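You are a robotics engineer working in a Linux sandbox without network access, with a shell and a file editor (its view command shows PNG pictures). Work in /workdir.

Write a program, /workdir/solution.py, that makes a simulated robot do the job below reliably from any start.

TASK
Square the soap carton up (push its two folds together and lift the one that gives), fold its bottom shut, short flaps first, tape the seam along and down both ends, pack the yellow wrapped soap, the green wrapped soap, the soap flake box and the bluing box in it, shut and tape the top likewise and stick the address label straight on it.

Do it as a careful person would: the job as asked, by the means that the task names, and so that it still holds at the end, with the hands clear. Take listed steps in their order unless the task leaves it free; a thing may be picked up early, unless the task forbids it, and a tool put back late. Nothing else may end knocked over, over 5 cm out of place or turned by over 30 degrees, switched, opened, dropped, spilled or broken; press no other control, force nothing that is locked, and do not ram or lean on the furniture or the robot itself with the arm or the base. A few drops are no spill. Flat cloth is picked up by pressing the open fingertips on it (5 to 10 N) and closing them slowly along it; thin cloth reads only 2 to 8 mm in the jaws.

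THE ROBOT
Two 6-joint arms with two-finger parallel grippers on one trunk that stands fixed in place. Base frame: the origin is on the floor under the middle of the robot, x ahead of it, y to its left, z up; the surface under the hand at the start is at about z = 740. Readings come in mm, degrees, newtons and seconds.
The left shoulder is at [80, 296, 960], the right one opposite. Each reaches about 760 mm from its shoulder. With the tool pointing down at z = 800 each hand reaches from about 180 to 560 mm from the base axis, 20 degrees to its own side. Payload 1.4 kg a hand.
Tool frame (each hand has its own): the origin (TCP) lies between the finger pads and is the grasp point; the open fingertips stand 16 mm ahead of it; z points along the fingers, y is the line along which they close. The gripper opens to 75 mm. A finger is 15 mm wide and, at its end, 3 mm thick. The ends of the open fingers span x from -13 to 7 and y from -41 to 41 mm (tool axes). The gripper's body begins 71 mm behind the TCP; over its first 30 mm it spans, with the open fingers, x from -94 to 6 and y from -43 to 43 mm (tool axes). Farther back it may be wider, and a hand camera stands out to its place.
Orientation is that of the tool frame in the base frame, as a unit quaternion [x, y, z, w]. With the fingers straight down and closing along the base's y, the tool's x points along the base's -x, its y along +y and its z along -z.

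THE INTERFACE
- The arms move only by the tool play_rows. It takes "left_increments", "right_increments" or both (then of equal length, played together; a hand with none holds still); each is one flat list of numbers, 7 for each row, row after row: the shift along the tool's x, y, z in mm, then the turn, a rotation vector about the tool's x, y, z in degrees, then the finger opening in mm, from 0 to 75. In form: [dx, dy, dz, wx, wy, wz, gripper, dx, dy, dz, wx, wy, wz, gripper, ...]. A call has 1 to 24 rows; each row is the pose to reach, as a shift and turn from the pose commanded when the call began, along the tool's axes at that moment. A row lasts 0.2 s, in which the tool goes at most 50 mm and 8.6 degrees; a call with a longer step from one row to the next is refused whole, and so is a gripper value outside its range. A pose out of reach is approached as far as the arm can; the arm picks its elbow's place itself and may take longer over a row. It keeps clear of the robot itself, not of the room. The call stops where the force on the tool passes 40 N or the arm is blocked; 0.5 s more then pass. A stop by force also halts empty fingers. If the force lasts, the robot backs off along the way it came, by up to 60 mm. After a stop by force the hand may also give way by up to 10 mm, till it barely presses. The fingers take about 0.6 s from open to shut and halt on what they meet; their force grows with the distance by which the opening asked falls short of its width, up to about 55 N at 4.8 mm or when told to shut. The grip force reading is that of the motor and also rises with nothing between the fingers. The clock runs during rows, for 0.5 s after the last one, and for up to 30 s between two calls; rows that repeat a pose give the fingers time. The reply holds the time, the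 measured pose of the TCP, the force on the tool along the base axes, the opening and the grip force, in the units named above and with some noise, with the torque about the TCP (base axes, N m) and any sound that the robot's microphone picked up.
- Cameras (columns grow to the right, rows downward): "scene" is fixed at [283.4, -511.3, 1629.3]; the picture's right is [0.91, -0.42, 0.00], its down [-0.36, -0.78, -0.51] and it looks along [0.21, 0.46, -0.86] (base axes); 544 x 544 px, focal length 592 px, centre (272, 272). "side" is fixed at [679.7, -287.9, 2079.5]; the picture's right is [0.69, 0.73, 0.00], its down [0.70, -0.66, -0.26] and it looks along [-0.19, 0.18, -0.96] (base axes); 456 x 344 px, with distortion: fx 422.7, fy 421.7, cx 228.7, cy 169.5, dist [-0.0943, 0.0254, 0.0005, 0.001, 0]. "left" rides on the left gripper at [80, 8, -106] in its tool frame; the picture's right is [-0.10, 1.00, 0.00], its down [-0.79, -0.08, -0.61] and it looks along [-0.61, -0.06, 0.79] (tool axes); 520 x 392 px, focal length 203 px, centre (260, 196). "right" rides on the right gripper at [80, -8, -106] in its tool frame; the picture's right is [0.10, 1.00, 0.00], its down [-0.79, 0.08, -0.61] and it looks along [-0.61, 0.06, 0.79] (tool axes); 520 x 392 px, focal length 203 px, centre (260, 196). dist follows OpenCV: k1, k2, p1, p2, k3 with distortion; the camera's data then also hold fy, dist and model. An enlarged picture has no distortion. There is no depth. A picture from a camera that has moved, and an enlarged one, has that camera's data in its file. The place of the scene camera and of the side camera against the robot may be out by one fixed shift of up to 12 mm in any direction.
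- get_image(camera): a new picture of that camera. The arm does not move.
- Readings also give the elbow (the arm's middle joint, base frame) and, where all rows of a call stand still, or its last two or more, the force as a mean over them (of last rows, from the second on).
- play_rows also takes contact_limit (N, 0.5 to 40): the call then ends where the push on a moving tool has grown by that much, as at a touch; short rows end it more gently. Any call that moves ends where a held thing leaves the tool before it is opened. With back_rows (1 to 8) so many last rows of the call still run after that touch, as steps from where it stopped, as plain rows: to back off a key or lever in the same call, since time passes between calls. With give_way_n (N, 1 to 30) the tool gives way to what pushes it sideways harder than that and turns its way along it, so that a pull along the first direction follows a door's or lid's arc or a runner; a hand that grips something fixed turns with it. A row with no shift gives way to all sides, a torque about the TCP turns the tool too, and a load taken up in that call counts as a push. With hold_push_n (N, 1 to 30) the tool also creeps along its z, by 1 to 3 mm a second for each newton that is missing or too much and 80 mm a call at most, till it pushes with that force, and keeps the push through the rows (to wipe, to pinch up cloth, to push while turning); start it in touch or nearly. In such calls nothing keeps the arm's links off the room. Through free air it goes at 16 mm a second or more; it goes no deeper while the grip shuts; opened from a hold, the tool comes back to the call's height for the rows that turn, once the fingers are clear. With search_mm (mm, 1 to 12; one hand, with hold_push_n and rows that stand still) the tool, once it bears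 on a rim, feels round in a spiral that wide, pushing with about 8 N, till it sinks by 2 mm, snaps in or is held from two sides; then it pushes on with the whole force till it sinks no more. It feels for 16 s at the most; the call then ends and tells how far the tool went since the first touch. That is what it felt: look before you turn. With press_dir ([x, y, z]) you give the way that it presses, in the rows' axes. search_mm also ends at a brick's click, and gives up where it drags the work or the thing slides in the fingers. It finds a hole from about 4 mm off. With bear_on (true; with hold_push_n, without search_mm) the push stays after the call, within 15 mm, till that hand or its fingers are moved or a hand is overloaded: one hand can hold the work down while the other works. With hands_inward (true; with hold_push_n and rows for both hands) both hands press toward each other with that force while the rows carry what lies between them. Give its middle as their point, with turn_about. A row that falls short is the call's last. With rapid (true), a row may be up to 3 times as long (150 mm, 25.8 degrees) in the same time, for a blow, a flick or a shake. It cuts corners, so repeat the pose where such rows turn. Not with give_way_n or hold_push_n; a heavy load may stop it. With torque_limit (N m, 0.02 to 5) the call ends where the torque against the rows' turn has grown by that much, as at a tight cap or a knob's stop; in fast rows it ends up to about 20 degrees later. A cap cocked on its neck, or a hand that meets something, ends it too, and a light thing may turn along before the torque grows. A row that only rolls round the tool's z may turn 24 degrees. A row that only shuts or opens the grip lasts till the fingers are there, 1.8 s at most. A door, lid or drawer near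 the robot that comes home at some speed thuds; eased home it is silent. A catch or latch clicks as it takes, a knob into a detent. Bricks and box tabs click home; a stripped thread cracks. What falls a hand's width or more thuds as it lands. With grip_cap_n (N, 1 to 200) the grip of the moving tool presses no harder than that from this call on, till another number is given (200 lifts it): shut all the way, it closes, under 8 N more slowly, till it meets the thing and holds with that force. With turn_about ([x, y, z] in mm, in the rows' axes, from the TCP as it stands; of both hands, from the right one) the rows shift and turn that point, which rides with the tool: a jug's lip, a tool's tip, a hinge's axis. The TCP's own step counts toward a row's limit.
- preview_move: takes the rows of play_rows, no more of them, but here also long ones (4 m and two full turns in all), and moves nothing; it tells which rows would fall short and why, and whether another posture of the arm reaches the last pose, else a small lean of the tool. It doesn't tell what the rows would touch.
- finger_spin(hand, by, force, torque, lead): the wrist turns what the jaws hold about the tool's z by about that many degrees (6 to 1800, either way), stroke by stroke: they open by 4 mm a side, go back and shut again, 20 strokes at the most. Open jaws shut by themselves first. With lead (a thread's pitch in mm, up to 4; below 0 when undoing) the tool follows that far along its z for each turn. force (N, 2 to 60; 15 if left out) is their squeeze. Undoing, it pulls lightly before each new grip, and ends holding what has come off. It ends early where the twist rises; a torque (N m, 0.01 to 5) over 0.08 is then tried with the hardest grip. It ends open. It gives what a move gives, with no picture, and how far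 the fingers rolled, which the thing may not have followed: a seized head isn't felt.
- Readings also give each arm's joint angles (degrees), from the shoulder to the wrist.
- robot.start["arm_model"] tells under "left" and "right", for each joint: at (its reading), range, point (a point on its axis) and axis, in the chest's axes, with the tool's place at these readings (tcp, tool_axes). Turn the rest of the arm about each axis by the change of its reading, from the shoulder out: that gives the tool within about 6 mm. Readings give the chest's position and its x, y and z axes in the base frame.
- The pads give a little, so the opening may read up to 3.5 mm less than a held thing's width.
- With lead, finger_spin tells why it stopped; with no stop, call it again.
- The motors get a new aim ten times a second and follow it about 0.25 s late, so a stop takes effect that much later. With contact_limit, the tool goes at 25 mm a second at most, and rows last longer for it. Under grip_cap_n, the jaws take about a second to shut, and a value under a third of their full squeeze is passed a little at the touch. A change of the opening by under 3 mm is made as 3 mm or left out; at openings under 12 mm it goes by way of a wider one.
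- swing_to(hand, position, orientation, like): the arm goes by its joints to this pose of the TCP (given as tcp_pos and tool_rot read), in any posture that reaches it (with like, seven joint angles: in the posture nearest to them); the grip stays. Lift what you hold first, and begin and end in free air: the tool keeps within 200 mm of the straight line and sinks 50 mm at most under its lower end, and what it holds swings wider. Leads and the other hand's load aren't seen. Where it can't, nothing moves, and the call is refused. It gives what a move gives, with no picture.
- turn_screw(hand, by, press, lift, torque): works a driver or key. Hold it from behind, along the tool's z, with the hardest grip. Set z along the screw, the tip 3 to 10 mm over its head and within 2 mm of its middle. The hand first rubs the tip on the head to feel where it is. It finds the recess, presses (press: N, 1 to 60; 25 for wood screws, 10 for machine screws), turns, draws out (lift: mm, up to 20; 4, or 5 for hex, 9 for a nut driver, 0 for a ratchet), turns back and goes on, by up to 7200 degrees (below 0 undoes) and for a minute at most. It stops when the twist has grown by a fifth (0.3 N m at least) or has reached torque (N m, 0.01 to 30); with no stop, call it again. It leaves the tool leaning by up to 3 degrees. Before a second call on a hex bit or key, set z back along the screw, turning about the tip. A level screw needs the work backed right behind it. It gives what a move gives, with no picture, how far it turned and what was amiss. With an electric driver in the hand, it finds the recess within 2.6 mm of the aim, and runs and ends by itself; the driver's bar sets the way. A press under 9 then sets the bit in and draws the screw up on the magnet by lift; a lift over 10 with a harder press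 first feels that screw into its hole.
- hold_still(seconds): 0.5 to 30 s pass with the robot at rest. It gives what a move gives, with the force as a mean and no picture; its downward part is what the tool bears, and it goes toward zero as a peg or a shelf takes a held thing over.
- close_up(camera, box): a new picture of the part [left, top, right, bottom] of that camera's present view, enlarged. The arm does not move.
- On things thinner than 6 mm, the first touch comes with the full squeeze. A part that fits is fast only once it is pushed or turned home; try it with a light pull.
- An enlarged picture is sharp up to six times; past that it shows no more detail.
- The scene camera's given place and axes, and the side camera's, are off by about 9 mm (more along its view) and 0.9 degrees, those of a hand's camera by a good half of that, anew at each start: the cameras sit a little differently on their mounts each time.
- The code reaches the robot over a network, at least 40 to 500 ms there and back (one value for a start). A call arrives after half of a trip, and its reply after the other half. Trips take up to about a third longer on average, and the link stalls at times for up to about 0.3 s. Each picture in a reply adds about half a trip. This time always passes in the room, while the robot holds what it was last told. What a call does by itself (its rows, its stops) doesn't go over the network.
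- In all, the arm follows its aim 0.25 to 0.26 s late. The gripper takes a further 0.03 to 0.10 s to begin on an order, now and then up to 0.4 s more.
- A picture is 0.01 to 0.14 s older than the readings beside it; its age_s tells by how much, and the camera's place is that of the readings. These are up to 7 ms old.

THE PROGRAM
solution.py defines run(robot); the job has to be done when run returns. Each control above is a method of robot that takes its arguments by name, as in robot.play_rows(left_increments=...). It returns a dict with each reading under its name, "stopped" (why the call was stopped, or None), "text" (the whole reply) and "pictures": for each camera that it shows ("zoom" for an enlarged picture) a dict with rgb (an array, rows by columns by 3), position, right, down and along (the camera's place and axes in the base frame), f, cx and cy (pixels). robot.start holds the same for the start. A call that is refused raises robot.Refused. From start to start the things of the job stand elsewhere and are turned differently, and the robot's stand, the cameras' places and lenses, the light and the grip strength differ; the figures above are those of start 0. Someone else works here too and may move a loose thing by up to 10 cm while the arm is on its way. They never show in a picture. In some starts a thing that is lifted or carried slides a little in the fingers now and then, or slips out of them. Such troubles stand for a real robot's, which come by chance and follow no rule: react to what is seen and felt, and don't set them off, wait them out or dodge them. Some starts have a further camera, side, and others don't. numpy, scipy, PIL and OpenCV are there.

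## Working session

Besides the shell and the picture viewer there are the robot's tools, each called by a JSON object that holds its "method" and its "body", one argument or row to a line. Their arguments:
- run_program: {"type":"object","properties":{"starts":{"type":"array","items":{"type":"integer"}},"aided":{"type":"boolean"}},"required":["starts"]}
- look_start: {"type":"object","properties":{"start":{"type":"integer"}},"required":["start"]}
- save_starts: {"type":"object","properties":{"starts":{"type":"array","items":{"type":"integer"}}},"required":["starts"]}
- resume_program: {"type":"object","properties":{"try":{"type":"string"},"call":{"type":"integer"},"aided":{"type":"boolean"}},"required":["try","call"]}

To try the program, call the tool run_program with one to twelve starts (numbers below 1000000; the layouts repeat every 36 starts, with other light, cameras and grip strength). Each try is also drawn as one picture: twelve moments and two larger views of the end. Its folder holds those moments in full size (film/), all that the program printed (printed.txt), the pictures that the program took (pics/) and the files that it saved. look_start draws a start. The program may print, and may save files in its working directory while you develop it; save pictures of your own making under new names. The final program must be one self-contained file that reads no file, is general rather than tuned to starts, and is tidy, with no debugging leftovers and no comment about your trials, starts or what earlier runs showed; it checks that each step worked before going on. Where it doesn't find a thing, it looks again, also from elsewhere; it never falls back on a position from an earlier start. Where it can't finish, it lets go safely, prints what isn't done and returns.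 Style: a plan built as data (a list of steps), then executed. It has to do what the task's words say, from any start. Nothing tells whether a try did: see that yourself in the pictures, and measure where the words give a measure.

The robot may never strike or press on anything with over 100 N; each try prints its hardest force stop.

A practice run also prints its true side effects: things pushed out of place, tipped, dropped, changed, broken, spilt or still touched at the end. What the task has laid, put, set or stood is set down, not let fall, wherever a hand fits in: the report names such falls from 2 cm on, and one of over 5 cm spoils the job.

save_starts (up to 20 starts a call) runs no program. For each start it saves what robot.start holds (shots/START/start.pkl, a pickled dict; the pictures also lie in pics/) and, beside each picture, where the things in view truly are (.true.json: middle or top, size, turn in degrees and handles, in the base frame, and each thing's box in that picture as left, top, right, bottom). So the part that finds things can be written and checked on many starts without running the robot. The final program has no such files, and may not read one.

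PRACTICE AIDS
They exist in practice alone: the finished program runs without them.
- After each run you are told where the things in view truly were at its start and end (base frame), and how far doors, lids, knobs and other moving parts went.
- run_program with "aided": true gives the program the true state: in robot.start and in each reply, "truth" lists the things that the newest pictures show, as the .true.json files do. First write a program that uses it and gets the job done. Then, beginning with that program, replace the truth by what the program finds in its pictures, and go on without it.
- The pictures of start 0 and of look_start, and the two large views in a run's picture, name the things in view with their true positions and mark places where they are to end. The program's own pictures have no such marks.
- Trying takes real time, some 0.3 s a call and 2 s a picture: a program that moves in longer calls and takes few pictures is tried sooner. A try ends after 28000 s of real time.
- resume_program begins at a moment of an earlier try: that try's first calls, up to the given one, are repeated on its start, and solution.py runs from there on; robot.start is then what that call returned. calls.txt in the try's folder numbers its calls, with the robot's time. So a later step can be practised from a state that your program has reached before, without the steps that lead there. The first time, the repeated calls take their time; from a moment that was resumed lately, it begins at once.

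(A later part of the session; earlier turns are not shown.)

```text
truly, parts that move: soap carton left bottom flap turns from 90 (shut) to 0 (open) degrees: 0 at the start, 0 to 172 on the way, 97.9 at the end; soap carton front bottom flap turns from 90 (shut) to 0 (open) degrees: 0 at the start, 0 to 91 on the way, 90 at the end; soap carton left wall turns from 90 (shut) to 0 (open) degrees: 2 at the start, 2 to 135 on the way, 90.1 at the end; soap carton left top flap turns from 90 (shut) to 0 (open) degrees: 0 at the start, 0 to 172 on the way, 104.9 at the end; soap carton front top flap turns from 90 (shut) to 0 (open) degrees: 0 at the start, 0 to 90 on the way, 90 at the end; soap carton back bottom flap turns from 90 (shut) to 0 (open) degrees: 0 at the start, 0 to 90.9 on the way, 90 at the end; soap carton back wall turns from 90 (shut) to 0 (open) degrees: 178 at the start, 45 to 178 on the way, 89.9 at the end; soap carton back top flap turns from 90 (shut) to 0 (open) degrees: 0 at the start, -0.6 to 90.3 on the way, 90.1 at the end
turn it upright: stopped: stopped in row 4 (left hand): the arm was blocked (hand on something outside); the commanded pose is now the measured one
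The carton is packed, taped and labelled.

start 1034: the program ran to its end; ended at 1331 s after 630 calls; force stops 0; side effects: none; picture: runs/083_start1034/film.png
truly, at the start (base frame, mm): soap carton middle [495.0, -249.0, 742.0], turned -81.0 degrees; wrapped soap middle [470.0, 101.0, 759.0], turned 2.0 degrees; soap carton inside top [451.0, -256.0, 828.0], turned -81.0 degrees; wrapped soap middle [370.0, 197.0, 759.0], turned -160.0 degrees; soap flake box middle [506.0, -19.0, 759.0], turned 155.0 degrees; bluing box middle [337.0, 44.0, 756.0], turned 61.0 degrees; address label middle [576.0, 106.0, 815.0], turned -80.0 degrees; soap carton left bottom flap middle [401.0, -228.0, 749.0], turned to 0.0 degrees (shut 90.0, open 0.0); soap carton front bottom flap middle [402.0, -263.0, 742.0], turned to 0.0 degrees (shut 90.0, open 0.0); soap carton left wall middle [489.0, -214.0, 749.0], turned to 2.0 degrees (shut 90.0, open 0.0); soap carton back bottom flap middle [429.0, -431.0, 752.0], turned to 0.0 degrees (shut 90.0, open 0.0); soap carton left top flap middle [578.0, -200.0, 749.0], turned to 0.0 degrees (shut 90.0, open 0.0); soap carton front top flap middle [588.0, -234.0, 742.0], turned to 0.0 degrees (shut 90.0, open 0.0); soap carton right bottom flap middle [438.0, -465.0, 745.0], turned to -0.0 degrees (shut 90.0, open 0.0); soap carton back wall middle [522.0, -416.0, 752.0], turned to 178.0 degrees (shut 90.0, open 0.0)
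truly, at the end (base frame, mm): wrapped soap middle [482.0, -163.0, 765.0], turned 132.0 degrees; wrapped soap middle [430.0, -210.0, 765.0], turned 128.0 degrees; soap flake box middle [478.0, -167.0, 803.0], turned 129.0 degrees; bluing box middle [425.0, -211.0, 800.0], turned 131.0 degrees; address label middle [408.0, -207.0, 845.0], turned -142.0 degrees; soap carton back wall middle [374.0, -235.0, 792.0], turned to 91.9 degrees (shut 90.0, open 0.0); soap carton back top flap middle [407.0, -207.0, 843.0], turned to 90.1 degrees (shut 90.0, open 0.0); soap carton right top flap middle [488.0, -239.0, 839.0], turned to 89.8 degrees (shut 90.0, open 0.0); soap carton back bottom flap middle [407.0, -207.0, 742.0], turned to 90.0 degrees (shut 90.0, open 0.0); soap carton left top flap middle [389.0, -115.0, 828.0], turned to 104.9 degrees (shut 90.0, open 0.0); soap carton right wall middle [517.0, -272.0, 792.0], turned to 88.1 degrees (shut 90.0, open 0.0); soap carton front top flap middle [471.0, -148.0, 843.0], turned to 90.0 degrees (shut 90.0, open 0.0); soap carton left wall middle [362.0, -83.0, 792.0], turned to 88.1 degrees (shut 90.0, open 0.0); soap carton left bottom flap middle [390.0, -116.0, 751.0], turned to 97.8 degrees (shut 90.0, open 0.0); soap carton front bottom flap middle [471.0, -148.0, 742.0], turned to 90.0 degrees (shut 90.0, open 0.0); red tape gun middle [481.0, -607.0, 769.0], turned -5.0 degrees
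truly, parts that move: soap carton left bottom flap turns from 90 (shut) to 0 (open) degrees: 0 at the start, 0 to 172 on the way, 97.8 at the end; soap carton front bottom flap turns from 90 (shut) to 0 (open) degrees: 0 at the start, -1.7 to 90.6 on the way, 90 at the end; soap carton left wall turns from 90 (shut) to 0 (open) degrees: 2 at the start, 2 to 134.9 on the way, 88.1 at the end; soap carton back bottom flap turns from 90 (shut) to 0 (open) degrees: 0 at the start, -2.1 to 90.3 on the way, 90 at the end; soap carton left top flap turns from 90 (shut) to 0 (open) degrees: 0 at the start, 0 to 172 on the way, 104.9 at the end; soap carton front top flap turns from 90 (shut) to 0 (open) degrees: 0 at the start, -1.7 to 90 on the way, 90 at the end; soap carton right bottom flap turns from 90 (shut) to 0 (open) degrees: -0 at the start, -0 to 172 on the way, 89.7 at the end; soap carton back wall turns from 90 (shut) to 0 (open) degrees: 178 at the start, 45.1 to 178 on the way, 91.9 at the end
The carton is packed, taped and labelled.

start 1035: the program ran to its end; ended at 1044 s after 592 calls; force stops 0; side effects: none; picture: runs/083_start1035/film.png
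truly, at the start (base frame, mm): soap carton middle [450.0, -165.0, 742.0], turned -90.0 degrees; wrapped soap middle [334.0, 88.0, 759.0], turned 53.0 degrees; soap carton inside top [405.0, -165.0, 828.0], turned -90.0 degrees; wrapped soap middle [441.0, 214.0, 759.0], turned -88.0 degrees; soap flake box middle [475.0, 40.0, 759.0], turned 0.0 degrees; bluing box middle [470.0, 125.0, 756.0], turned 0.0 degrees; address label middle [595.0, 95.0, 815.0], turned -90.0 degrees; soap carton left bottom flap middle [360.0, -130.0, 749.0], turned to 0.0 degrees (shut 90.0, open 0.0); soap carton front bottom flap middle [356.0, -165.0, 742.0], turned to 0.0 degrees (shut 90.0, open 0.0); soap carton left wall middle [450.0, -130.0, 749.0], turned to 2.0 degrees (shut 90.0, open 0.0); soap carton back bottom flap middle [356.0, -335.0, 752.0], turned to 0.0 degrees (shut 90.0, open 0.0); soap carton right bottom flap middle [360.0, -370.0, 745.0], turned to -0.0 degrees (shut 90.0, open 0.0); soap carton back wall middle [450.0, -335.0, 752.0], turned to 178.0 degrees (shut 90.0, open 0.0); soap carton left top flap middle [540.0, -130.0, 749.0], turned to 0.0 degrees (shut 90.0, open 0.0); soap carton front top flap middle [544.0, -165.0, 742.0], turned to 0.0 degrees (shut 90.0, open 0.0); soap carton right wall middle [450.0, -370.0, 745.0], turned to 2.0 degrees (shut 90.0, open 0.0)
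truly, at the end (base frame, mm): soap carton middle [488.0, -123.0, 792.0], turned -49.0 degrees; wrapped soap middle [460.0, -169.0, 765.0], turned -41.0 degrees; soap carton inside top [422.0, -180.0, 748.0], turned -49.0 degrees; wrapped soap middle [413.0, -214.0, 765.0], turned 130.0 degrees; soap flake box middle [464.0, -168.0, 803.0], turned 133.0 degrees; bluing box middle [410.0, -214.0, 800.0], turned 135.0 degrees; address label middle [394.0, -213.0, 845.0], turned -139.0 degrees; soap carton back wall middle [361.0, -242.0, 792.0], turned to 92.0 degrees (shut 90.0, open 0.0); soap carton back top flap middle [393.0, -214.0, 843.0], turned to 90.2 degrees (shut 90.0, open 0.0); soap carton right top flap middle [475.0, -243.0, 839.0], turned to 89.9 degrees (shut 90.0, open 0.0); soap carton left top flap middle [372.0, -122.0, 828.0], turned to 104.5 degrees (shut 90.0, open 0.0); soap carton back bottom flap middle [393.0, -214.0, 742.0], turned to 90.0 degrees (shut 90.0, open 0.0); soap carton front top flap middle [455.0, -152.0, 843.0], turned to 90.2 degrees (shut 90.0, open 0.0); soap carton right wall middle [504.0, -274.0, 792.0], turned to 88.0 degrees (shut 90.0, open 0.0); soap carton left wall middle [344.0, -91.0, 792.0], turned to 88.0 degrees (shut 90.0, open 0.0); soap carton left bottom flap middle [373.0, -122.0, 751.0], turned to 97.6 degrees (shut 90.0, open 0.0)
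truly, parts that move: soap carton left bottom flap turns from 90 (shut) to 0 (open) degrees: 0 at the start, 0 to 172 on the way, 97.6 at the end; soap carton front bottom flap turns from 90 (shut) to 0 (open) degrees: 0 at the start, -0.9 to 90.6 on the way, 90 at the end; soap carton left wall turns from 90 (shut) to 0 (open) degrees: 2 at the start, 2 to 133.9 on the way, 88 at the end; soap carton back bottom flap turns from 90 (shut) to 0 (open) degrees: 0 at the start, -2.9 to 90.3 on the way, 90 at the end; soap carton right bottom flap turns from 90 (shut) to 0 (open) degrees: -0 at the start, -0 to 172 on the way, 89.7 at the end; soap carton back wall turns from 90 (shut) to 0 (open) degrees: 178 at the start, 46.1 to 178 on the way, 92 at the end; soap carton left top flap turns from 90 (shut) to 0 (open) degrees: 0 at the start, 0 to 172 on the way, 104.5 at the end; soap carton front top flap turns from 90 (shut) to 0 (open) degrees: 0 at the start, -2.2 to 90.3 on the way, 90.2 at the end
The carton is packed, taped and labelled.

start 1036: the program ran to its end; ended at 1179 s after 639 calls; force stops 0; side effects: none; picture: runs/083_start1036/film.png
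truly, at the start (base frame, mm): soap carton middle [385.0, -211.0, 742.0], turned -108.0 degrees; wrapped soap middle [422.0, 85.0, 759.0], turned 168.0 degrees; soap carton inside top [343.0, -198.0, 828.0], turned -108.0 degrees; wrapped soap middle [302.0, 114.0, 759.0], turned -125.0 degrees; soap flake box middle [454.0, -6.0, 759.0], turned -24.0 degrees; bluing box middle [432.0, 264.0, 756.0], turned -29.0 degrees; address label middle [588.0, 57.0, 815.0], turned -109.0 degrees; soap carton left wall middle [396.0, -178.0, 749.0], turned to 2.0 degrees (shut 90.0, open 0.0); soap carton left bottom flap middle [310.0, -151.0, 749.0], turned to 0.0 degrees (shut 90.0, open 0.0); soap carton front bottom flap middle [296.0, -183.0, 742.0], turned to 0.0 degrees (shut 90.0, open 0.0); soap carton left top flap middle [482.0, -205.0, 749.0], turned to 0.0 degrees (shut 90.0, open 0.0); soap carton front top flap middle [475.0, -240.0, 742.0], turned to 0.0 degrees (shut 90.0, open 0.0); soap carton back wall middle [334.0, -373.0, 752.0], turned to 178.0 degrees (shut 90.0, open 0.0); soap carton back bottom flap middle [244.0, -345.0, 752.0], turned to 0.0 degrees (shut 90.0, open 0.0); soap carton back top flap middle [423.0, -402.0, 752.0], turned to 0.0 degrees (shut 90.0, open 0.0); soap carton right wall middle [323.0, -407.0, 745.0], turned to 2.0 degrees (shut 90.0, open 0.0)
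truly, at the end (base frame, mm): soap carton middle [485.0, -118.0, 792.0], turned -55.0 degrees; wrapped soap middle [457.0, -162.0, 765.0], turned 124.0 degrees; wrapped soap middle [392.0, -203.0, 765.0], turned 125.0 degrees; soap flake box middle [452.0, -164.0, 803.0], turned 126.0 degrees; bluing box middle [393.0, -203.0, 800.0], turned 126.0 degrees; address label middle [382.0, -189.0, 845.0], turned -145.0 degrees; soap carton back wall middle [345.0, -220.0, 792.0], turned to 91.2 degrees (shut 90.0, open 0.0); soap carton back top flap middle [380.0, -195.0, 843.0], turned to 90.1 degrees (shut 90.0, open 0.0); soap carton right top flap middle [459.0, -234.0, 839.0], turned to 89.9 degrees (shut 90.0, open 0.0); soap carton back bottom flap middle [380.0, -195.0, 742.0], turned to 90.0 degrees (shut 90.0, open 0.0); soap carton right wall middle [485.0, -269.0, 792.0], turned to 88.8 degrees (shut 90.0, open 0.0); soap carton left top flap middle [370.0, -103.0, 828.0], turned to 104.8 degrees (shut 90.0, open 0.0); soap carton front top flap middle [450.0, -142.0, 843.0], turned to 90.1 degrees (shut 90.0, open 0.0); soap carton left wall middle [345.0, -69.0, 792.0], turned to 88.8 degrees (shut 90.0, open 0.0); soap carton left bottom flap middle [371.0, -103.0, 751.0], turned to 97.7 degrees (shut 90.0, open 0.0); soap carton front bottom flap middle [450.0, -142.0, 742.0], turned to 90.0 degrees (shut 90.0, open 0.0)
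truly, parts that move: soap carton left wall turns from 90 (shut) to 0 (open) degrees: 2 at the start, 2 to 135 on the way, 88.8 at the end; soap carton left bottom flap turns from 90 (shut) to 0 (open) degrees: 0 at the start, 0 to 172 on the way, 97.7 at the end; soap carton front bottom flap turns from 90 (shut) to 0 (open) degrees: 0 at the start, -1.5 to 90.7 on the way, 90 at the end; soap carton left top flap turns from 90 (shut) to 0 (open) degrees: 0 at the start, -0.1 to 172 on the way, 104.8 at the end; soap carton front top flap turns from 90 (shut) to 0 (open) degrees: 0 at the start, -0.3 to 90.2 on the way, 90.1 at the end; soap carton back wall turns from 90 (shut) to 0 (open) degrees: 178 at the start, 45 to 178 on the way, 91.2 at the end; soap carton back bottom flap turns from 90 (shut) to 0 (open) degrees: 0 at the start, -1.4 to 90.7 on the way, 90 at the end; soap carton back top flap turns from 90 (shut) to 0 (open) degrees: 0 at the start, -0.3 to 90.3 on the way, 90.1 at the end
The carton is packed, taped and labelled.

start 1037: the program ran to its end; ended at 1158 s after 614 calls; force stops 0; side effects: none; picture: runs/083_start1037/film.png
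truly, at the start (base frame, mm): soap carton middle [486.0, -268.0, 742.0], turned -113.0 degrees; wrapped soap middle [406.0, -29.0, 759.0], turned -24.0 degrees; soap carton inside top [445.0, -250.0, 828.0], turned -113.0 degrees; wrapped soap middle [288.0, -68.0, 759.0], turned -116.0 degrees; soap flake box middle [284.0, 109.0, 759.0], turned -74.0 degrees; bluing box middle [444.0, 148.0, 756.0], turned -114.0 degrees; address label middle [566.0, 1.0, 815.0], turned -73.0 degrees; soap carton front bottom flap middle [400.0, -231.0, 742.0], turned to 0.0 degrees (shut 90.0, open 0.0); soap carton left bottom flap middle [418.0, -200.0, 749.0], turned to 0.0 degrees (shut 90.0, open 0.0); soap carton back bottom flap middle [333.0, -387.0, 752.0], turned to 0.0 degrees (shut 90.0, open 0.0); soap carton left wall middle [500.0, -236.0, 749.0], turned to 2.0 degrees (shut 90.0, open 0.0); soap carton back wall middle [419.0, -424.0, 752.0], turned to 178.0 degrees (shut 90.0, open 0.0); soap carton left top flap middle [583.0, -271.0, 749.0], turned to 0.0 degrees (shut 90.0, open 0.0); soap carton front top flap middle [572.0, -305.0, 742.0], turned to 0.0 degrees (shut 90.0, open 0.0); soap carton back top flap middle [505.0, -461.0, 752.0], turned to 0.0 degrees (shut 90.0, open 0.0); label feeder middle [591.0, 8.0, 777.0], turned -73.0 degrees
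truly, at the end (base frame, mm): wrapped soap middle [452.0, -187.0, 765.0], turned -54.0 degrees; soap carton inside top [409.0, -188.0, 748.0], turned -56.0 degrees; wrapped soap middle [391.0, -223.0, 765.0], turned -56.0 degrees; soap flake box middle [446.0, -181.0, 803.0], turned 124.0 degrees; bluing box middle [388.0, -222.0, 800.0], turned 125.0 degrees; address label middle [383.0, -225.0, 845.0], turned -143.0 degrees; soap carton back wall middle [341.0, -242.0, 792.0], turned to 92.0 degrees (shut 90.0, open 0.0); soap carton back top flap middle [376.0, -217.0, 843.0], turned to 90.1 degrees (shut 90.0, open 0.0); soap carton right top flap middle [454.0, -257.0, 839.0], turned to 89.9 degrees (shut 90.0, open 0.0); soap carton back bottom flap middle [376.0, -217.0, 742.0], turned to 90.0 degrees (shut 90.0, open 0.0); soap carton right wall middle [479.0, -292.0, 792.0], turned to 88.0 degrees (shut 90.0, open 0.0); soap carton left top flap middle [367.0, -124.0, 828.0], turned to 104.8 degrees (shut 90.0, open 0.0); soap carton front top flap middle [445.0, -164.0, 843.0], turned to 90.0 degrees (shut 90.0, open 0.0); soap carton left wall middle [342.0, -90.0, 792.0], turned to 88.0 degrees (shut 90.0, open 0.0); soap carton left bottom flap middle [368.0, -124.0, 751.0], turned to 97.7 degrees (shut 90.0, open 0.0); soap carton front bottom flap middle [445.0, -164.0, 742.0], turned to 90.0 degrees (shut 90.0, open 0.0)
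truly, parts that move: soap carton front bottom flap turns from 90 (shut) to 0 (open) degrees: 0 at the start, -1.5 to 90.6 on the way, 90 at the end; soap carton left bottom flap turns from 90 (shut) to 0 (open) degrees: 0 at the start, 0 to 172 on the way, 97.7 at the end; soap carton back bottom flap turns from 90 (shut) to 0 (open) degrees: 0 at the start, -1.4 to 90.6 on the way, 90 at the end; soap carton left wall turns from 90 (shut) to 0 (open) degrees: 2 at the start, 2 to 134.4 on the way, 88 at the end; soap carton back wall turns from 90 (shut) to 0 (open) degrees: 178 at the start, 45.6 to 178 on the way, 92 at the end; soap carton left top flap turns from 90 (shut) to 0 (open) degrees: 0 at the start, 0 to 172 on the way, 104.8 at the end; soap carton front top flap turns from 90 (shut) to 0 (open) degrees: 0 at the start, -1.5 to 90.1 on the way, 90 at the end; soap carton back top flap turns from 90 (shut) to 0 (open) degrees: 0 at the start, -2.2 to 90.3 on the way, 90.1 at the end
draw the flat carton near: stopped: stopped in row 24 (left hand): the arm was blocked (hand on something outside); the commanded pose is now the measured one
draw the flat carton near: stopped: stopped in row 8 (left hand): the arm was blocked; the commanded pose is now the measured one
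The carton is packed, taped and labelled.

start 1038: the program ran to its end; ended at 609 s after 224 calls; force stops 0; side effects: none; picture: runs/083_start1038/film.png
truly, at the start (base frame, mm): wrapped soap middle [278.0, -85.0, 759.0], turned -43.0 degrees; soap carton inside top [431.0, -264.0, 828.0], turned -78.0 degrees; wrapped soap middle [295.0, 50.0, 759.0], turned -78.0 degrees; soap flake box middle [429.0, -65.0, 759.0], turned 13.0 degrees; bluing box middle [405.0, 139.0, 756.0], turned 107.0 degrees; address label middle [564.0, -49.0, 815.0], turned -87.0 degrees; soap carton left bottom flap middle [379.0, -240.0, 749.0], turned to 0.0 degrees (shut 90.0, open 0.0); soap carton front bottom flap middle [383.0, -275.0, 742.0], turned to 0.0 degrees (shut 90.0, open 0.0); soap carton left wall middle [467.0, -221.0, 749.0], turned to 2.0 degrees (shut 90.0, open 0.0); soap carton back bottom flap middle [419.0, -441.0, 752.0], turned to 0.0 degrees (shut 90.0, open 0.0); soap carton left top flap middle [555.0, -202.0, 749.0], turned to 0.0 degrees (shut 90.0, open 0.0); soap carton right bottom flap middle [430.0, -474.0, 745.0], turned to -0.0 degrees (shut 90.0, open 0.0); soap carton back wall middle [510.0, -421.0, 752.0], turned to 178.0 degrees (shut 90.0, open 0.0); soap carton front top flap middle [566.0, -235.0, 742.0], turned to 0.0 degrees (shut 90.0, open 0.0); soap carton back top flap middle [602.0, -401.0, 752.0], turned to 0.0 degrees (shut 90.0, open 0.0); label feeder middle [590.0, -47.0, 777.0], turned -87.0 degrees
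truly, at the end (base frame, mm): soap carton middle [324.0, -238.0, 742.0], turned -73.0 degrees; wrapped soap middle [286.0, 166.0, 759.0], turned -20.0 degrees; soap carton inside top [282.0, -251.0, 828.0], turned -73.0 degrees; wrapped soap middle [295.0, 50.0, 759.0], turned -78.0 degrees; soap flake box middle [481.0, 73.0, 759.0], turned 40.0 degrees; bluing box middle [405.0, 139.0, 756.0], turned 107.0 degrees; address label middle [564.0, -49.0, 815.0], turned -87.0 degrees; soap carton back bottom flap middle [260.0, -350.0, 890.0], turned to 0.0 degrees (shut 90.0, open 0.0); soap carton back wall middle [350.0, -323.0, 890.0], turned to 121.7 degrees (shut 90.0, open 0.0); soap carton right bottom flap middle [286.0, -423.0, 815.0], turned to 0.2 degrees (shut 90.0, open 0.0); soap carton right wall middle [372.0, -397.0, 815.0], turned to 58.3 degrees (shut 90.0, open 0.0); soap carton back top flap middle [440.0, -296.0, 891.0], turned to -0.7 degrees (shut 90.0, open 0.0); soap carton left bottom flap middle [216.0, -190.0, 817.0], turned to 0.1 degrees (shut 90.0, open 0.0); soap carton front bottom flap middle [235.0, -265.0, 742.0], turned to 0.9 degrees (shut 90.0, open 0.0); soap carton left wall middle [302.0, -164.0, 817.0], turned to 58.3 degrees (shut 90.0, open 0.0); soap carton right top flap middle [458.0, -370.0, 815.0], turned to 0.7 degrees (shut 90.0, open 0.0)
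truly, parts that move: soap carton left bottom flap turns from 90 (shut) to 0 (open) degrees: 0 at the start, 0 to 0.1 on the way, 0.1 at the end; soap carton front bottom flap turns from 90 (shut) to 0 (open) degrees: 0 at the start, 0 to 1.3 on the way, 0.9 at the end; soap carton left wall turns from 90 (shut) to 0 (open) degrees: 2 at the start, 2 to 135 on the way, 58.3 at the end; soap carton back bottom flap turns from 90 (shut) to 0 (open) degrees: 0 at the start, 0 to 0 on the way, 0 at the end; soap carton left top flap turns from 90 (shut) to 0 (open) degrees: 0 at the start, 0 to 0.3 on the way, 0.3 at the end; soap carton right bottom flap turns from 90 (shut) to 0 (open) degrees: -0 at the start, -0 to 0.3 on the way, 0.2 at the end; soap carton back wall turns from 90 (shut) to 0 (open) degrees: 178 at the start, 45 to 178 on the way, 121.7 at the end; soap carton front top flap turns from 90 (shut) to 0 (open) degrees: 0 at the start, 0 to 1.1 on the way, 0.7 at the end
turn it bottom up: the carton is not to be seen as it should stand
turn it bottom up: stopped: left hand out of reach, approached as far as the arm can: row 3
turn it bottom up: stopped: left hand out of reach, approached as far as the arm can: row 1
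turn it bottom up: stopped: left hand out of reach, approached as far as the arm can: row 1
turn it bottom up: stopped: left hand out of reach, approached as far as the arm can: row 1
turn it bottom up: stopped: left hand out of reach, approached as far as the arm can: row 1
Not done: turn it bottom up; fold the bottom's short flaps; set the carton in its place; fold the bottom's far long flap; fold the bottom's near long flap; tape the bottom; turn it upright; pack the yellow wrapped soap; pack the green wrapped soap; pack the soap flake box; pack the bluing box; set the packed carton in its place; fold the top's short flaps; fold the top's far long flap; fold the top's near long flap; tape the top; put the tape gun back; stick the label on; check the label

start 1039: the program ran to its end; ended at 973 s after 559 calls; force stops 0; side effects: none; picture: runs/083_start1039/film.png
truly, at the start (base frame, mm): soap carton middle [483.0, -200.0, 742.0], turned -97.0 degrees; wrapped soap middle [311.0, -117.0, 759.0], turned 95.0 degrees; soap carton inside top [438.0, -194.0, 828.0], turned -97.0 degrees; wrapped soap middle [337.0, 41.0, 759.0], turned 91.0 degrees; soap flake box middle [489.0, 37.0, 759.0], turned 156.0 degrees; bluing box middle [478.0, 153.0, 756.0], turned -113.0 degrees; address label middle [630.0, 57.0, 815.0], turned -83.0 degrees; soap carton left bottom flap middle [397.0, -154.0, 749.0], turned to 0.0 degrees (shut 90.0, open 0.0); soap carton front bottom flap middle [389.0, -189.0, 742.0], turned to 0.0 degrees (shut 90.0, open 0.0); soap carton left wall middle [487.0, -165.0, 749.0], turned to 2.0 degrees (shut 90.0, open 0.0); soap carton back bottom flap middle [369.0, -357.0, 752.0], turned to 0.0 degrees (shut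 90.0, open 0.0); soap carton back wall middle [462.0, -368.0, 752.0], turned to 178.0 degrees (shut 90.0, open 0.0); soap carton left top flap middle [576.0, -176.0, 749.0], turned to 0.0 degrees (shut 90.0, open 0.0); soap carton front top flap middle [576.0, -211.0, 742.0], turned to 0.0 degrees (shut 90.0, open 0.0); soap carton back top flap middle [555.0, -380.0, 752.0], turned to 0.0 degrees (shut 90.0, open 0.0); label feeder middle [656.0, 60.0, 777.0], turned -83.0 degrees
truly, at the end (base frame, mm): wrapped soap middle [457.0, -195.0, 765.0], turned 127.0 degrees; soap carton inside top [418.0, -201.0, 748.0], turned -53.0 degrees; wrapped soap middle [398.0, -234.0, 765.0], turned -54.0 degrees; soap flake box middle [458.0, -193.0, 803.0], turned 126.0 degrees; bluing box middle [398.0, -235.0, 800.0], turned 128.0 degrees; address label middle [385.0, -225.0, 845.0], turned -144.0 degrees; soap carton back wall middle [350.0, -255.0, 792.0], turned to 90.3 degrees (shut 90.0, open 0.0); soap carton back top flap middle [384.0, -229.0, 843.0], turned to 90.2 degrees (shut 90.0, open 0.0); soap carton right top flap middle [466.0, -264.0, 839.0], turned to 89.9 degrees (shut 90.0, open 0.0); soap carton left top flap middle [370.0, -138.0, 828.0], turned to 104.7 degrees (shut 90.0, open 0.0); soap carton back bottom flap middle [384.0, -229.0, 742.0], turned to 90.0 degrees (shut 90.0, open 0.0); soap carton front top flap middle [453.0, -175.0, 843.0], turned to 90.2 degrees (shut 90.0, open 0.0); soap carton right wall middle [492.0, -299.0, 792.0], turned to 89.7 degrees (shut 90.0, open 0.0); soap carton left wall middle [344.0, -105.0, 792.0], turned to 89.7 degrees (shut 90.0, open 0.0); soap carton left bottom flap middle [371.0, -139.0, 751.0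], turned to 97.2 degrees (shut 90.0, open 0.0); soap carton front bottom flap middle [453.0, -175.0, 742.0], turned to 90.0 degrees (shut 90.0, open 0.0)
truly, parts that move: soap carton left bottom flap turns from 90 (shut) to 0 (open) degrees: 0 at the start, 0 to 172 on the way, 97.2 at the end; soap carton front bottom flap turns from 90 (shut) to 0 (open) degrees: 0 at the start, -0.6 to 90.9 on the way, 90 at the end; soap carton left wall turns from 90 (shut) to 0 (open) degrees: 2 at the start, 2 to 135 on the way, 89.7 at the end; soap carton back bottom flap turns from 90 (shut) to 0 (open) degrees: 0 at the start, -0.3 to 90.5 on the way, 90 at the end; soap carton back wall turns from 90 (shut) to 0 (open) degrees: 178 at the start, 45 to 178 on the way, 90.3 at the end; soap carton left top flap turns from 90 (shut) to 0 (open) degrees: 0 at the start, 0 to 172 on the way, 104.7 at the end; soap carton front top flap turns from 90 (shut) to 0 (open) degrees: 0 at the start, -0.4 to 90.3 on the way, 90.2 at the end; soap carton back top flap turns from 90 (shut) to 0 (open) degrees: 0 at the start, 0 to 90.3 on the way, 90.2 at the end
The carton is packed, taped and labelled.

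start 1040: the program ran to its end; ended at 1272 s after 588 calls; force stops 0; side effects: none; picture: runs/083_start1040/film.png
truly, at the start (base frame, mm): soap carton middle [374.0, -242.0, 742.0], turned -82.0 degrees; wrapped soap middle [354.0, -13.0, 759.0], turned 168.0 degrees; soap carton inside top [330.0, -249.0, 828.0], turned -82.0 degrees; wrapped soap middle [352.0, 115.0, 759.0], turned -130.0 degrees; soap flake box middle [501.0, 27.0, 759.0], turned 16.0 degrees; bluing box middle [500.0, 157.0, 756.0], turned 164.0 degrees; address label middle [626.0, 37.0, 815.0], turned -100.0 degrees; soap carton left wall middle [369.0, -208.0, 749.0], turned to 2.0 degrees (shut 90.0, open 0.0); soap carton left bottom flap middle [280.0, -220.0, 749.0], turned to 0.0 degrees (shut 90.0, open 0.0); soap carton front bottom flap middle [282.0, -256.0, 742.0], turned to 0.0 degrees (shut 90.0, open 0.0); soap carton left top flap middle [458.0, -195.0, 749.0], turned to 0.0 degrees (shut 90.0, open 0.0); soap carton front top flap middle [467.0, -229.0, 742.0], turned to 0.0 degrees (shut 90.0, open 0.0); soap carton back wall middle [399.0, -410.0, 752.0], turned to 178.0 degrees (shut 90.0, open 0.0); soap carton back bottom flap middle [306.0, -424.0, 752.0], turned to 0.0 degrees (shut 90.0, open 0.0); soap carton back top flap middle [492.0, -397.0, 752.0], turned to 0.0 degrees (shut 90.0, open 0.0); carton leaflet middle [786.0, -284.0, 873.0], turned -80.0 degrees
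truly, at the end (base frame, mm): soap carton middle [489.0, -134.0, 792.0], turned -56.0 degrees; wrapped soap middle [457.0, -181.0, 765.0], turned -55.0 degrees; soap carton inside top [418.0, -183.0, 748.0], turned -56.0 degrees; wrapped soap middle [398.0, -217.0, 765.0], turned -56.0 degrees; soap flake box middle [457.0, -179.0, 803.0], turned 124.0 degrees; bluing box middle [397.0, -217.0, 800.0], turned -54.0 degrees; address label middle [386.0, -207.0, 845.0], turned -145.0 degrees; soap carton back wall middle [348.0, -235.0, 792.0], turned to 91.3 degrees (shut 90.0, open 0.0); soap carton back top flap middle [384.0, -210.0, 843.0], turned to 90.1 degrees (shut 90.0, open 0.0); soap carton right top flap middle [462.0, -250.0, 839.0], turned to 89.8 degrees (shut 90.0, open 0.0); soap carton back bottom flap middle [384.0, -210.0, 742.0], turned to 90.0 degrees (shut 90.0, open 0.0); soap carton left top flap middle [374.0, -118.0, 828.0], turned to 105.0 degrees (shut 90.0, open 0.0); soap carton right wall middle [487.0, -285.0, 792.0], turned to 88.7 degrees (shut 90.0, open 0.0); soap carton front top flap middle [454.0, -158.0, 843.0], turned to 90.0 degrees (shut 90.0, open 0.0); soap carton left wall middle [350.0, -84.0, 792.0], turned to 88.7 degrees (shut 90.0, open 0.0); soap carton left bottom flap middle [375.0, -118.0, 752.0], turned to 98.0 degrees (shut 90.0, open 0.0)
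truly, parts that move: soap carton left wall turns from 90 (shut) to 0 (open) degrees: 2 at the start, 2 to 134.9 on the way, 88.7 at the end; soap carton left bottom flap turns from 90 (shut) to 0 (open) degrees: 0 at the start, 0 to 172 on the way, 98 at the end; soap carton front bottom flap turns from 90 (shut) to 0 (open) degrees: 0 at the start, -0.7 to 90.8 on the way, 90 at the end; soap carton left top flap turns from 90 (shut) to 0 (open) degrees: 0 at the start, 0 to 172 on the way, 105 at the end; soap carton front top flap turns from 90 (shut) to 0 (open) degrees: 0 at the start, 0 to 90.1 on the way, 90 at the end; soap carton back wall turns from 90 (shut) to 0 (open) degrees: 178 at the start, 45.1 to 178 on the way, 91.3 at the end; soap carton back bottom flap turns from 90 (shut) to 0 (open) degrees: 0 at the start, -0.3 to 90.6 on the way, 90 at the end; soap carton back top flap turns from 90 (shut) to 0 (open) degrees: 0 at the start, -1.3 to 90.3 on the way, 90.1 at the end
The carton is packed, taped and labelled.

start 1041: the program ran to its end; ended at 1205 s after 602 calls; force stops 0; side effects: bluing box was let fall 4 cm into its place; picture: runs/083_start1041/film.png
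truly, at the start (base frame, mm): soap carton middle [311.0, -215.0, 742.0], turned -90.0 degrees; wrapped soap middle [307.0, -15.0, 759.0], turned 121.0 degrees; soap carton inside top [267.0, -214.0, 828.0], turned -90.0 degrees; wrapped soap middle [267.0, 155.0, 759.0], turned 37.0 degrees; soap flake box middle [461.0, -26.0, 759.0], turned -72.0 degrees; bluing box middle [395.0, 95.0, 756.0], turned -57.0 degrees; address label middle [504.0, 123.0, 815.0], turned -73.0 degrees; soap carton left wall middle [311.0, -179.0, 749.0], turned to 2.0 degrees (shut 90.0, open 0.0); soap carton left top flap middle [401.0, -180.0, 749.0], turned to 0.0 degrees (shut 90.0, open 0.0); soap carton front top flap middle [405.0, -215.0, 742.0], turned to 0.0 degrees (shut 90.0, open 0.0); soap carton left bottom flap middle [221.0, -179.0, 749.0], turned to 0.0 degrees (shut 90.0, open 0.0); soap carton front bottom flap middle [217.0, -214.0, 742.0], turned to 0.0 degrees (shut 90.0, open 0.0); soap carton back wall middle [310.0, -384.0, 752.0], turned to 178.0 degrees (shut 90.0, open 0.0); label feeder middle [529.0, 131.0, 777.0], turned -73.0 degrees; soap carton back top flap middle [404.0, -385.0, 752.0], turned to 0.0 degrees (shut 90.0, open 0.0); soap carton back bottom flap middle [216.0, -384.0, 752.0], turned to 0.0 degrees (shut 90.0, open 0.0)
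truly, at the end (base frame, mm): soap carton middle [488.0, -126.0, 792.0], turned -56.0 degrees; wrapped soap middle [463.0, -175.0, 766.0], turned -55.0 degrees; soap carton inside top [416.0, -175.0, 748.0], turned -56.0 degrees; wrapped soap middle [408.0, -215.0, 766.0], turned 124.0 degrees; soap flake box middle [458.0, -171.0, 803.0], turned 125.0 degrees; bluing box middle [345.0, 106.0, 775.0], turned 35.0 degrees; address label middle [504.0, 123.0, 815.0], turned -73.0 degrees; soap carton back top flap middle [347.0, -227.0, 886.0], turned to -0.3 degrees (shut 90.0, open 0.0); soap carton back wall middle [347.0, -227.0, 792.0], turned to 91.9 degrees (shut 90.0, open 0.0); soap carton left top flap middle [350.0, -75.0, 882.0], turned to -0.0 degrees (shut 90.0, open 0.0); soap carton right top flap middle [485.0, -278.0, 882.0], turned to -0.0 degrees (shut 90.0, open 0.0); soap carton back bottom flap middle [383.0, -203.0, 742.0], turned to 90.1 degrees (shut 90.0, open 0.0); soap carton right wall middle [485.0, -278.0, 792.0], turned to 88.1 degrees (shut 90.0, open 0.0); soap carton front top flap middle [489.0, -126.0, 886.0], turned to -1.5 degrees (shut 90.0, open 0.0); soap carton right bottom flap middle [460.0, -243.0, 746.0], turned to 90.0 degrees (shut 90.0, open 0.0); soap carton left wall middle [350.0, -75.0, 792.0], turned to 88.1 degrees (shut 90.0, open 0.0)
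truly, parts that move: soap carton left wall turns from 90 (shut) to 0 (open) degrees: 2 at the start, 2 to 133.6 on the way, 88.1 at the end; soap carton left top flap turns from 90 (shut) to 0 (open) degrees: 0 at the start, 0 to 0 on the way, -0 at the end; soap carton front top flap turns from 90 (shut) to 0 (open) degrees: 0 at the start, -2.2 to 1.2 on the way, -1.5 at the end; soap carton left bottom flap turns from 90 (shut) to 0 (open) degrees: 0 at the start, 0 to 172 on the way, 98.2 at the end; soap carton front bottom flap turns from 90 (shut) to 0 (open) degrees: 0 at the start, -0.8 to 90.6 on the way, 90.3 at the end; soap carton back wall turns from 90 (shut) to 0 (open) degrees: 178 at the start, 46.4 to 178 on the way, 91.9 at the end; soap carton back top flap turns from 90 (shut) to 0 (open) degrees: 0 at the start, -0.5 to 0.9 on the way, -0.3 at the end; soap carton back bottom flap turns from 90 (shut) to 0 (open) degrees: 0 at the start, -0.4 to 90.3 on the way, 90.1 at the end
pack the bluing box: stopped: stopped in row 5 (right hand): the held thing left the tool; the commanded pose is now the measured one
look again: the bluing box is not to be seen
pack the bluing box: the bluing box is not to be seen
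pack the bluing box: the bluing box is not to be seen
pack the bluing box: the bluing box is not to be seen
pack the bluing box: the bluing box is not to be seen
pack the bluing box: the bluing box is not to be seen
Not done: pack the bluing box; set the packed carton in its place; fold the top's short flaps; fold the top's far long flap; fold the top's near long flap; tape the top; put the tape gun back; stick the label on; check the label

start 1042: the program ran to its end; ended at 1454 s after 666 calls; force stops 1, the hardest at 40 N; side effects: none; picture: runs/083_start1042/film.png
truly, at the start (base frame, mm): soap carton middle [537.0, -190.0, 742.0], turned -100.0 degrees; wrapped soap middle [449.0, 3.0, 759.0], turned 18.0 degrees; soap carton inside top [493.0, -183.0, 828.0], turned -100.0 degrees; wrapped soap middle [349.0, 28.0, 759.0], turned -91.0 degrees; soap flake box middle [551.0, 134.0, 759.0], turned 75.0 degrees; bluing box middle [464.0, 199.0, 756.0], turned -78.0 degrees; address label middle [657.0, 82.0, 815.0], turned -109.0 degrees; soap carton left bottom flap middle [454.0, -140.0, 749.0], turned to 0.0 degrees (shut 90.0, open 0.0); soap carton front bottom flap middle [444.0, -174.0, 742.0], turned to 0.0 degrees (shut 90.0, open 0.0); soap carton back bottom flap middle [415.0, -341.0, 752.0], turned to 0.0 degrees (shut 90.0, open 0.0); soap carton left wall middle [543.0, -156.0, 749.0], turned to 2.0 degrees (shut 90.0, open 0.0); soap carton right bottom flap middle [413.0, -377.0, 745.0], turned to -0.0 degrees (shut 90.0, open 0.0); soap carton back wall middle [507.0, -358.0, 752.0], turned to 178.0 degrees (shut 90.0, open 0.0); soap carton right wall middle [501.0, -393.0, 745.0], turned to 2.0 degrees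 (shut 90.0, open 0.0); soap carton left top flap middle [631.0, -171.0, 749.0], turned to 0.0 degrees (shut 90.0, open 0.0); soap carton front top flap middle [629.0, -207.0, 742.0], turned to 0.0 degrees (shut 90.0, open 0.0)
truly, at the end (base frame, mm): soap carton middle [484.0, -100.0, 792.0], turned -46.0 degrees; wrapped soap middle [426.0, -177.0, 765.0], turned -53.0 degrees; soap carton inside top [422.0, -161.0, 748.0], turned -46.0 degrees; wrapped soap middle [393.0, -209.0, 765.0], turned 127.0 degrees; soap flake box middle [426.0, -175.0, 803.0], turned -45.0 degrees; bluing box middle [386.0, -206.0, 800.0], turned 135.0 degrees; address label middle [393.0, -190.0, 846.0], turned -136.0 degrees; soap carton back wall middle [361.0, -223.0, 792.0], turned to 90.4 degrees (shut 90.0, open 0.0); soap carton back top flap middle [392.0, -192.0, 843.0], turned to 90.2 degrees (shut 90.0, open 0.0); soap carton right top flap middle [478.0, -218.0, 839.0], turned to 89.9 degrees (shut 90.0, open 0.0); soap carton back bottom flap middle [392.0, -192.0, 742.0], turned to 90.0 degrees (shut 90.0, open 0.0); soap carton left top flap middle [367.0, -104.0, 828.0], turned to 105.1 degrees (shut 90.0, open 0.0); soap carton right wall middle [508.0, -249.0, 792.0], turned to 89.6 degrees (shut 90.0, open 0.0); soap carton front top flap middle [454.0, -131.0, 843.0], turned to 90.2 degrees (shut 90.0, open 0.0); soap carton left wall middle [337.0, -74.0, 792.0], turned to 89.6 degrees (shut 90.0, open 0.0); soap carton left bottom flap middle [368.0, -105.0, 751.0], turned to 96.6 degrees (shut 90.0, open 0.0)
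truly, parts that move: soap carton left bottom flap turns from 90 (shut) to 0 (open) degrees: 0 at the start, 0 to 172 on the way, 96.6 at the end; soap carton front bottom flap turns from 90 (shut) to 0 (open) degrees: 0 at the start, -1 to 90.9 on the way, 90 at the end; soap carton back bottom flap turns from 90 (shut) to 0 (open) degrees: 0 at the start, 0 to 90.8 on the way, 90 at the end; soap carton left wall turns from 90 (shut) to 0 (open) degrees: 2 at the start, 2 to 135 on the way, 89.6 at the end; soap carton right bottom flap turns from 90 (shut) to 0 (open) degrees: -0 at the start, -0 to 172 on the way, 89.7 at the end; soap carton back wall turns from 90 (shut) to 0 (open) degrees: 178 at the start, 45 to 178 on the way, 90.4 at the end; soap carton right wall turns from 90 (shut) to 0 (open) degrees: 2 at the start, 2 to 135 on the way, 89.6 at the end; soap carton left top flap turns from 90 (shut) to 0 (open) degrees: 0 at the start, 0 to 172 on the way, 105.1 at the end
fold the top's far long flap: stopped: stopped in row 5 (left hand): the arm was blocked; the commanded pose is now the measured one
fold the top's near long flap: the near flap has sprung back
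fold the top's near long flap: the near flap has sprung back
The carton is packed, taped and labelled.
```

```bash
cd /workdir
python3 dev/cv.py 083 1038 -l 150 620; echo; python3 dev/cv.py 083 1041 -l 700 1000
```

```text
77:154 78:156 79:158 80:159 81:162 82:171hold_still 83:174 84:179 85:180Z 86:180Z 87:180I 88:191 89:191Z 90:191I 91:192I 92:196 93:198 94:200 95:205 96:206 97:211 98:214 99:216 100:217 101:223 102:224 103:224Z 104:225Z 105:225I 106:251 107:251Z 108:252Z 109:252I 110:274 111:276 112:277 113:277Z 114:277Z 115:277I 116:281I 117:281I 118:282I 119:313 120:313Z 121:313Z 122:314I 123:318I 124:319I 125:319I 126:349Z 127:349Z 128:350I 129:358 130:359I 131:359I 132:359I 133:365 134:365I 135:365I 136:372 137:374 138:374I 139:374I 140:410 141:412 142:412Z 143:413Z 144:413I 145:422 146:422I 147:422I 148:422I 149:428 150:429I 151:429I 152:436 153:438 154:438I 155:439I 156:473 157:473Z 158:473I 159:473I 160:479 161:480 162:481 163:481swing_to 164:488 165:489 166:489Z 167:489Z 168:489I 169:501 170:502 171:502Z 172:502I 173:503I 174:508 175:509 176:510 177:511swing_to 178:517 179:519 180:519Z 181:519Z 182:519I 183:532 184:532 185:532Z 186:533I 187:533I 188:538 189:539 190:540 191:541swing_to 192:547 193:549 194:549Z 195:549Z 196:549I 197:561 198:562 199:562Z 200:562I 201:562I 202:568 203:569 204:569 205:570swing_to 206:577 207:578 208:578Z 209:578Z 210:578I 211:591 212:592 213:592Z 214:592I 215:593I 216:598 217:598 218:599 219:600swing_to 220:607 221:608 222:608Z 223:608Z 224:608I

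331:701 332:702 333:704 334:705 335:708 336:709 337:710 338:710Z 339:711I 340:711I 341:720 342:720Z 343:721Z 344:723 345:724 346:726 347:727 348:730 349:732 350:737 351:737Z 352:737Z 353:738I 354:740 355:742 356:744 357:745 358:746 359:748 360:749 361:752 362:753 363:755 364:755Z 365:756Z 366:764 367:764Z 368:764Z 369:766 370:768 371:769 372:770 373:771 374:772 375:776 376:778 377:784 378:786 379:787 380:788 381:789 382:791 383:792 384:794 385:796 386:797 387:797Z 388:798I 389:798I 390:807 391:807Z 392:807Z 393:810 394:811 395:812 396:814 397:815 398:818 399:820 400:825 401:825Z 402:825Z 403:826I 404:832 405:833 406:835 407:836 408:837 409:839 410:840 411:843 412:844 413:846 414:846Z 415:847Z 416:858 417:858Z 418:859Z 419:861 420:862 421:863 422:864 423:866 424:867 425:868 426:872 427:873 428:879 429:880 430:881 431:882 432:884 433:886 434:888 435:890 436:891 437:891Z 438:892I 439:892I 440:901 441:902Z 442:902Z 443:905 444:906 445:907 446:908 447:910 448:911 449:912 450:916 451:917 452:920 453:921 454:922 455:923swing_to 456:924swing_to 457:930 458:930Z 459:931Z 460:931Z 461:937 462:937Z 463:938Z 464:938Z 465:944I 466:944I 467:945I 468:952 469:952I 470:953I 471:953I 472:957 473:957I 474:957I 475:964 476:965 477:966I 478:966I 479:972 480:973Z 481:973Z 482:974I 483:975I 484:975I 485:983 486:983I 487:984I 488:984I 489:988 490:988I 491:988I 492:994 493:996 494:996I 495:996I 496:1000
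```

View /workdir/runs/083_start1038/film.png

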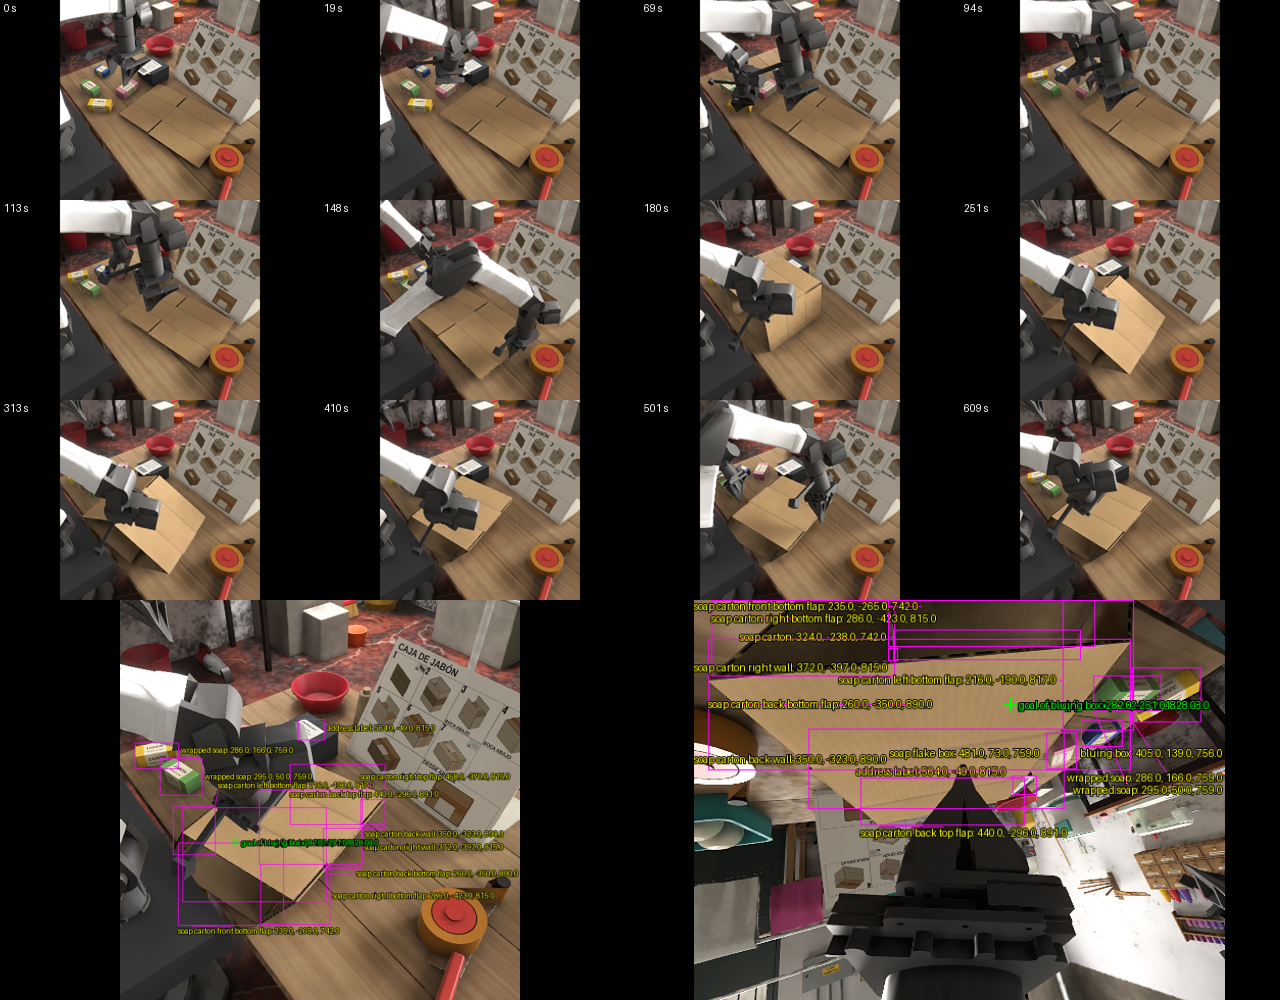

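View /workdir/runs/083_start1041/film.png

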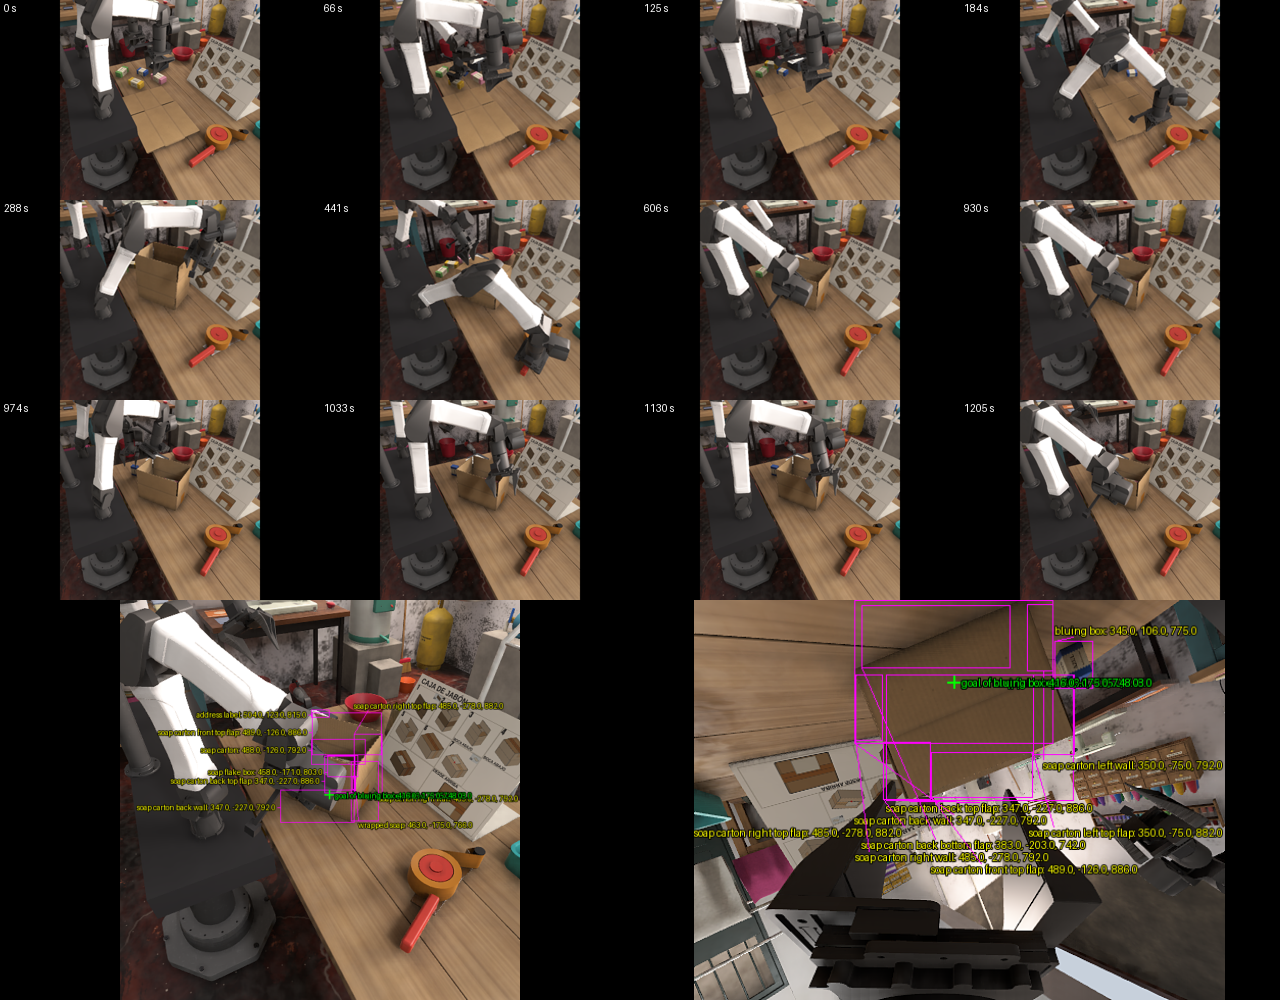

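```bash
cd /workdir; H=330 C=3 python3 dev/cv.py 083 1038:85-87,89-91,103-105,130-132
```

```text
12
```

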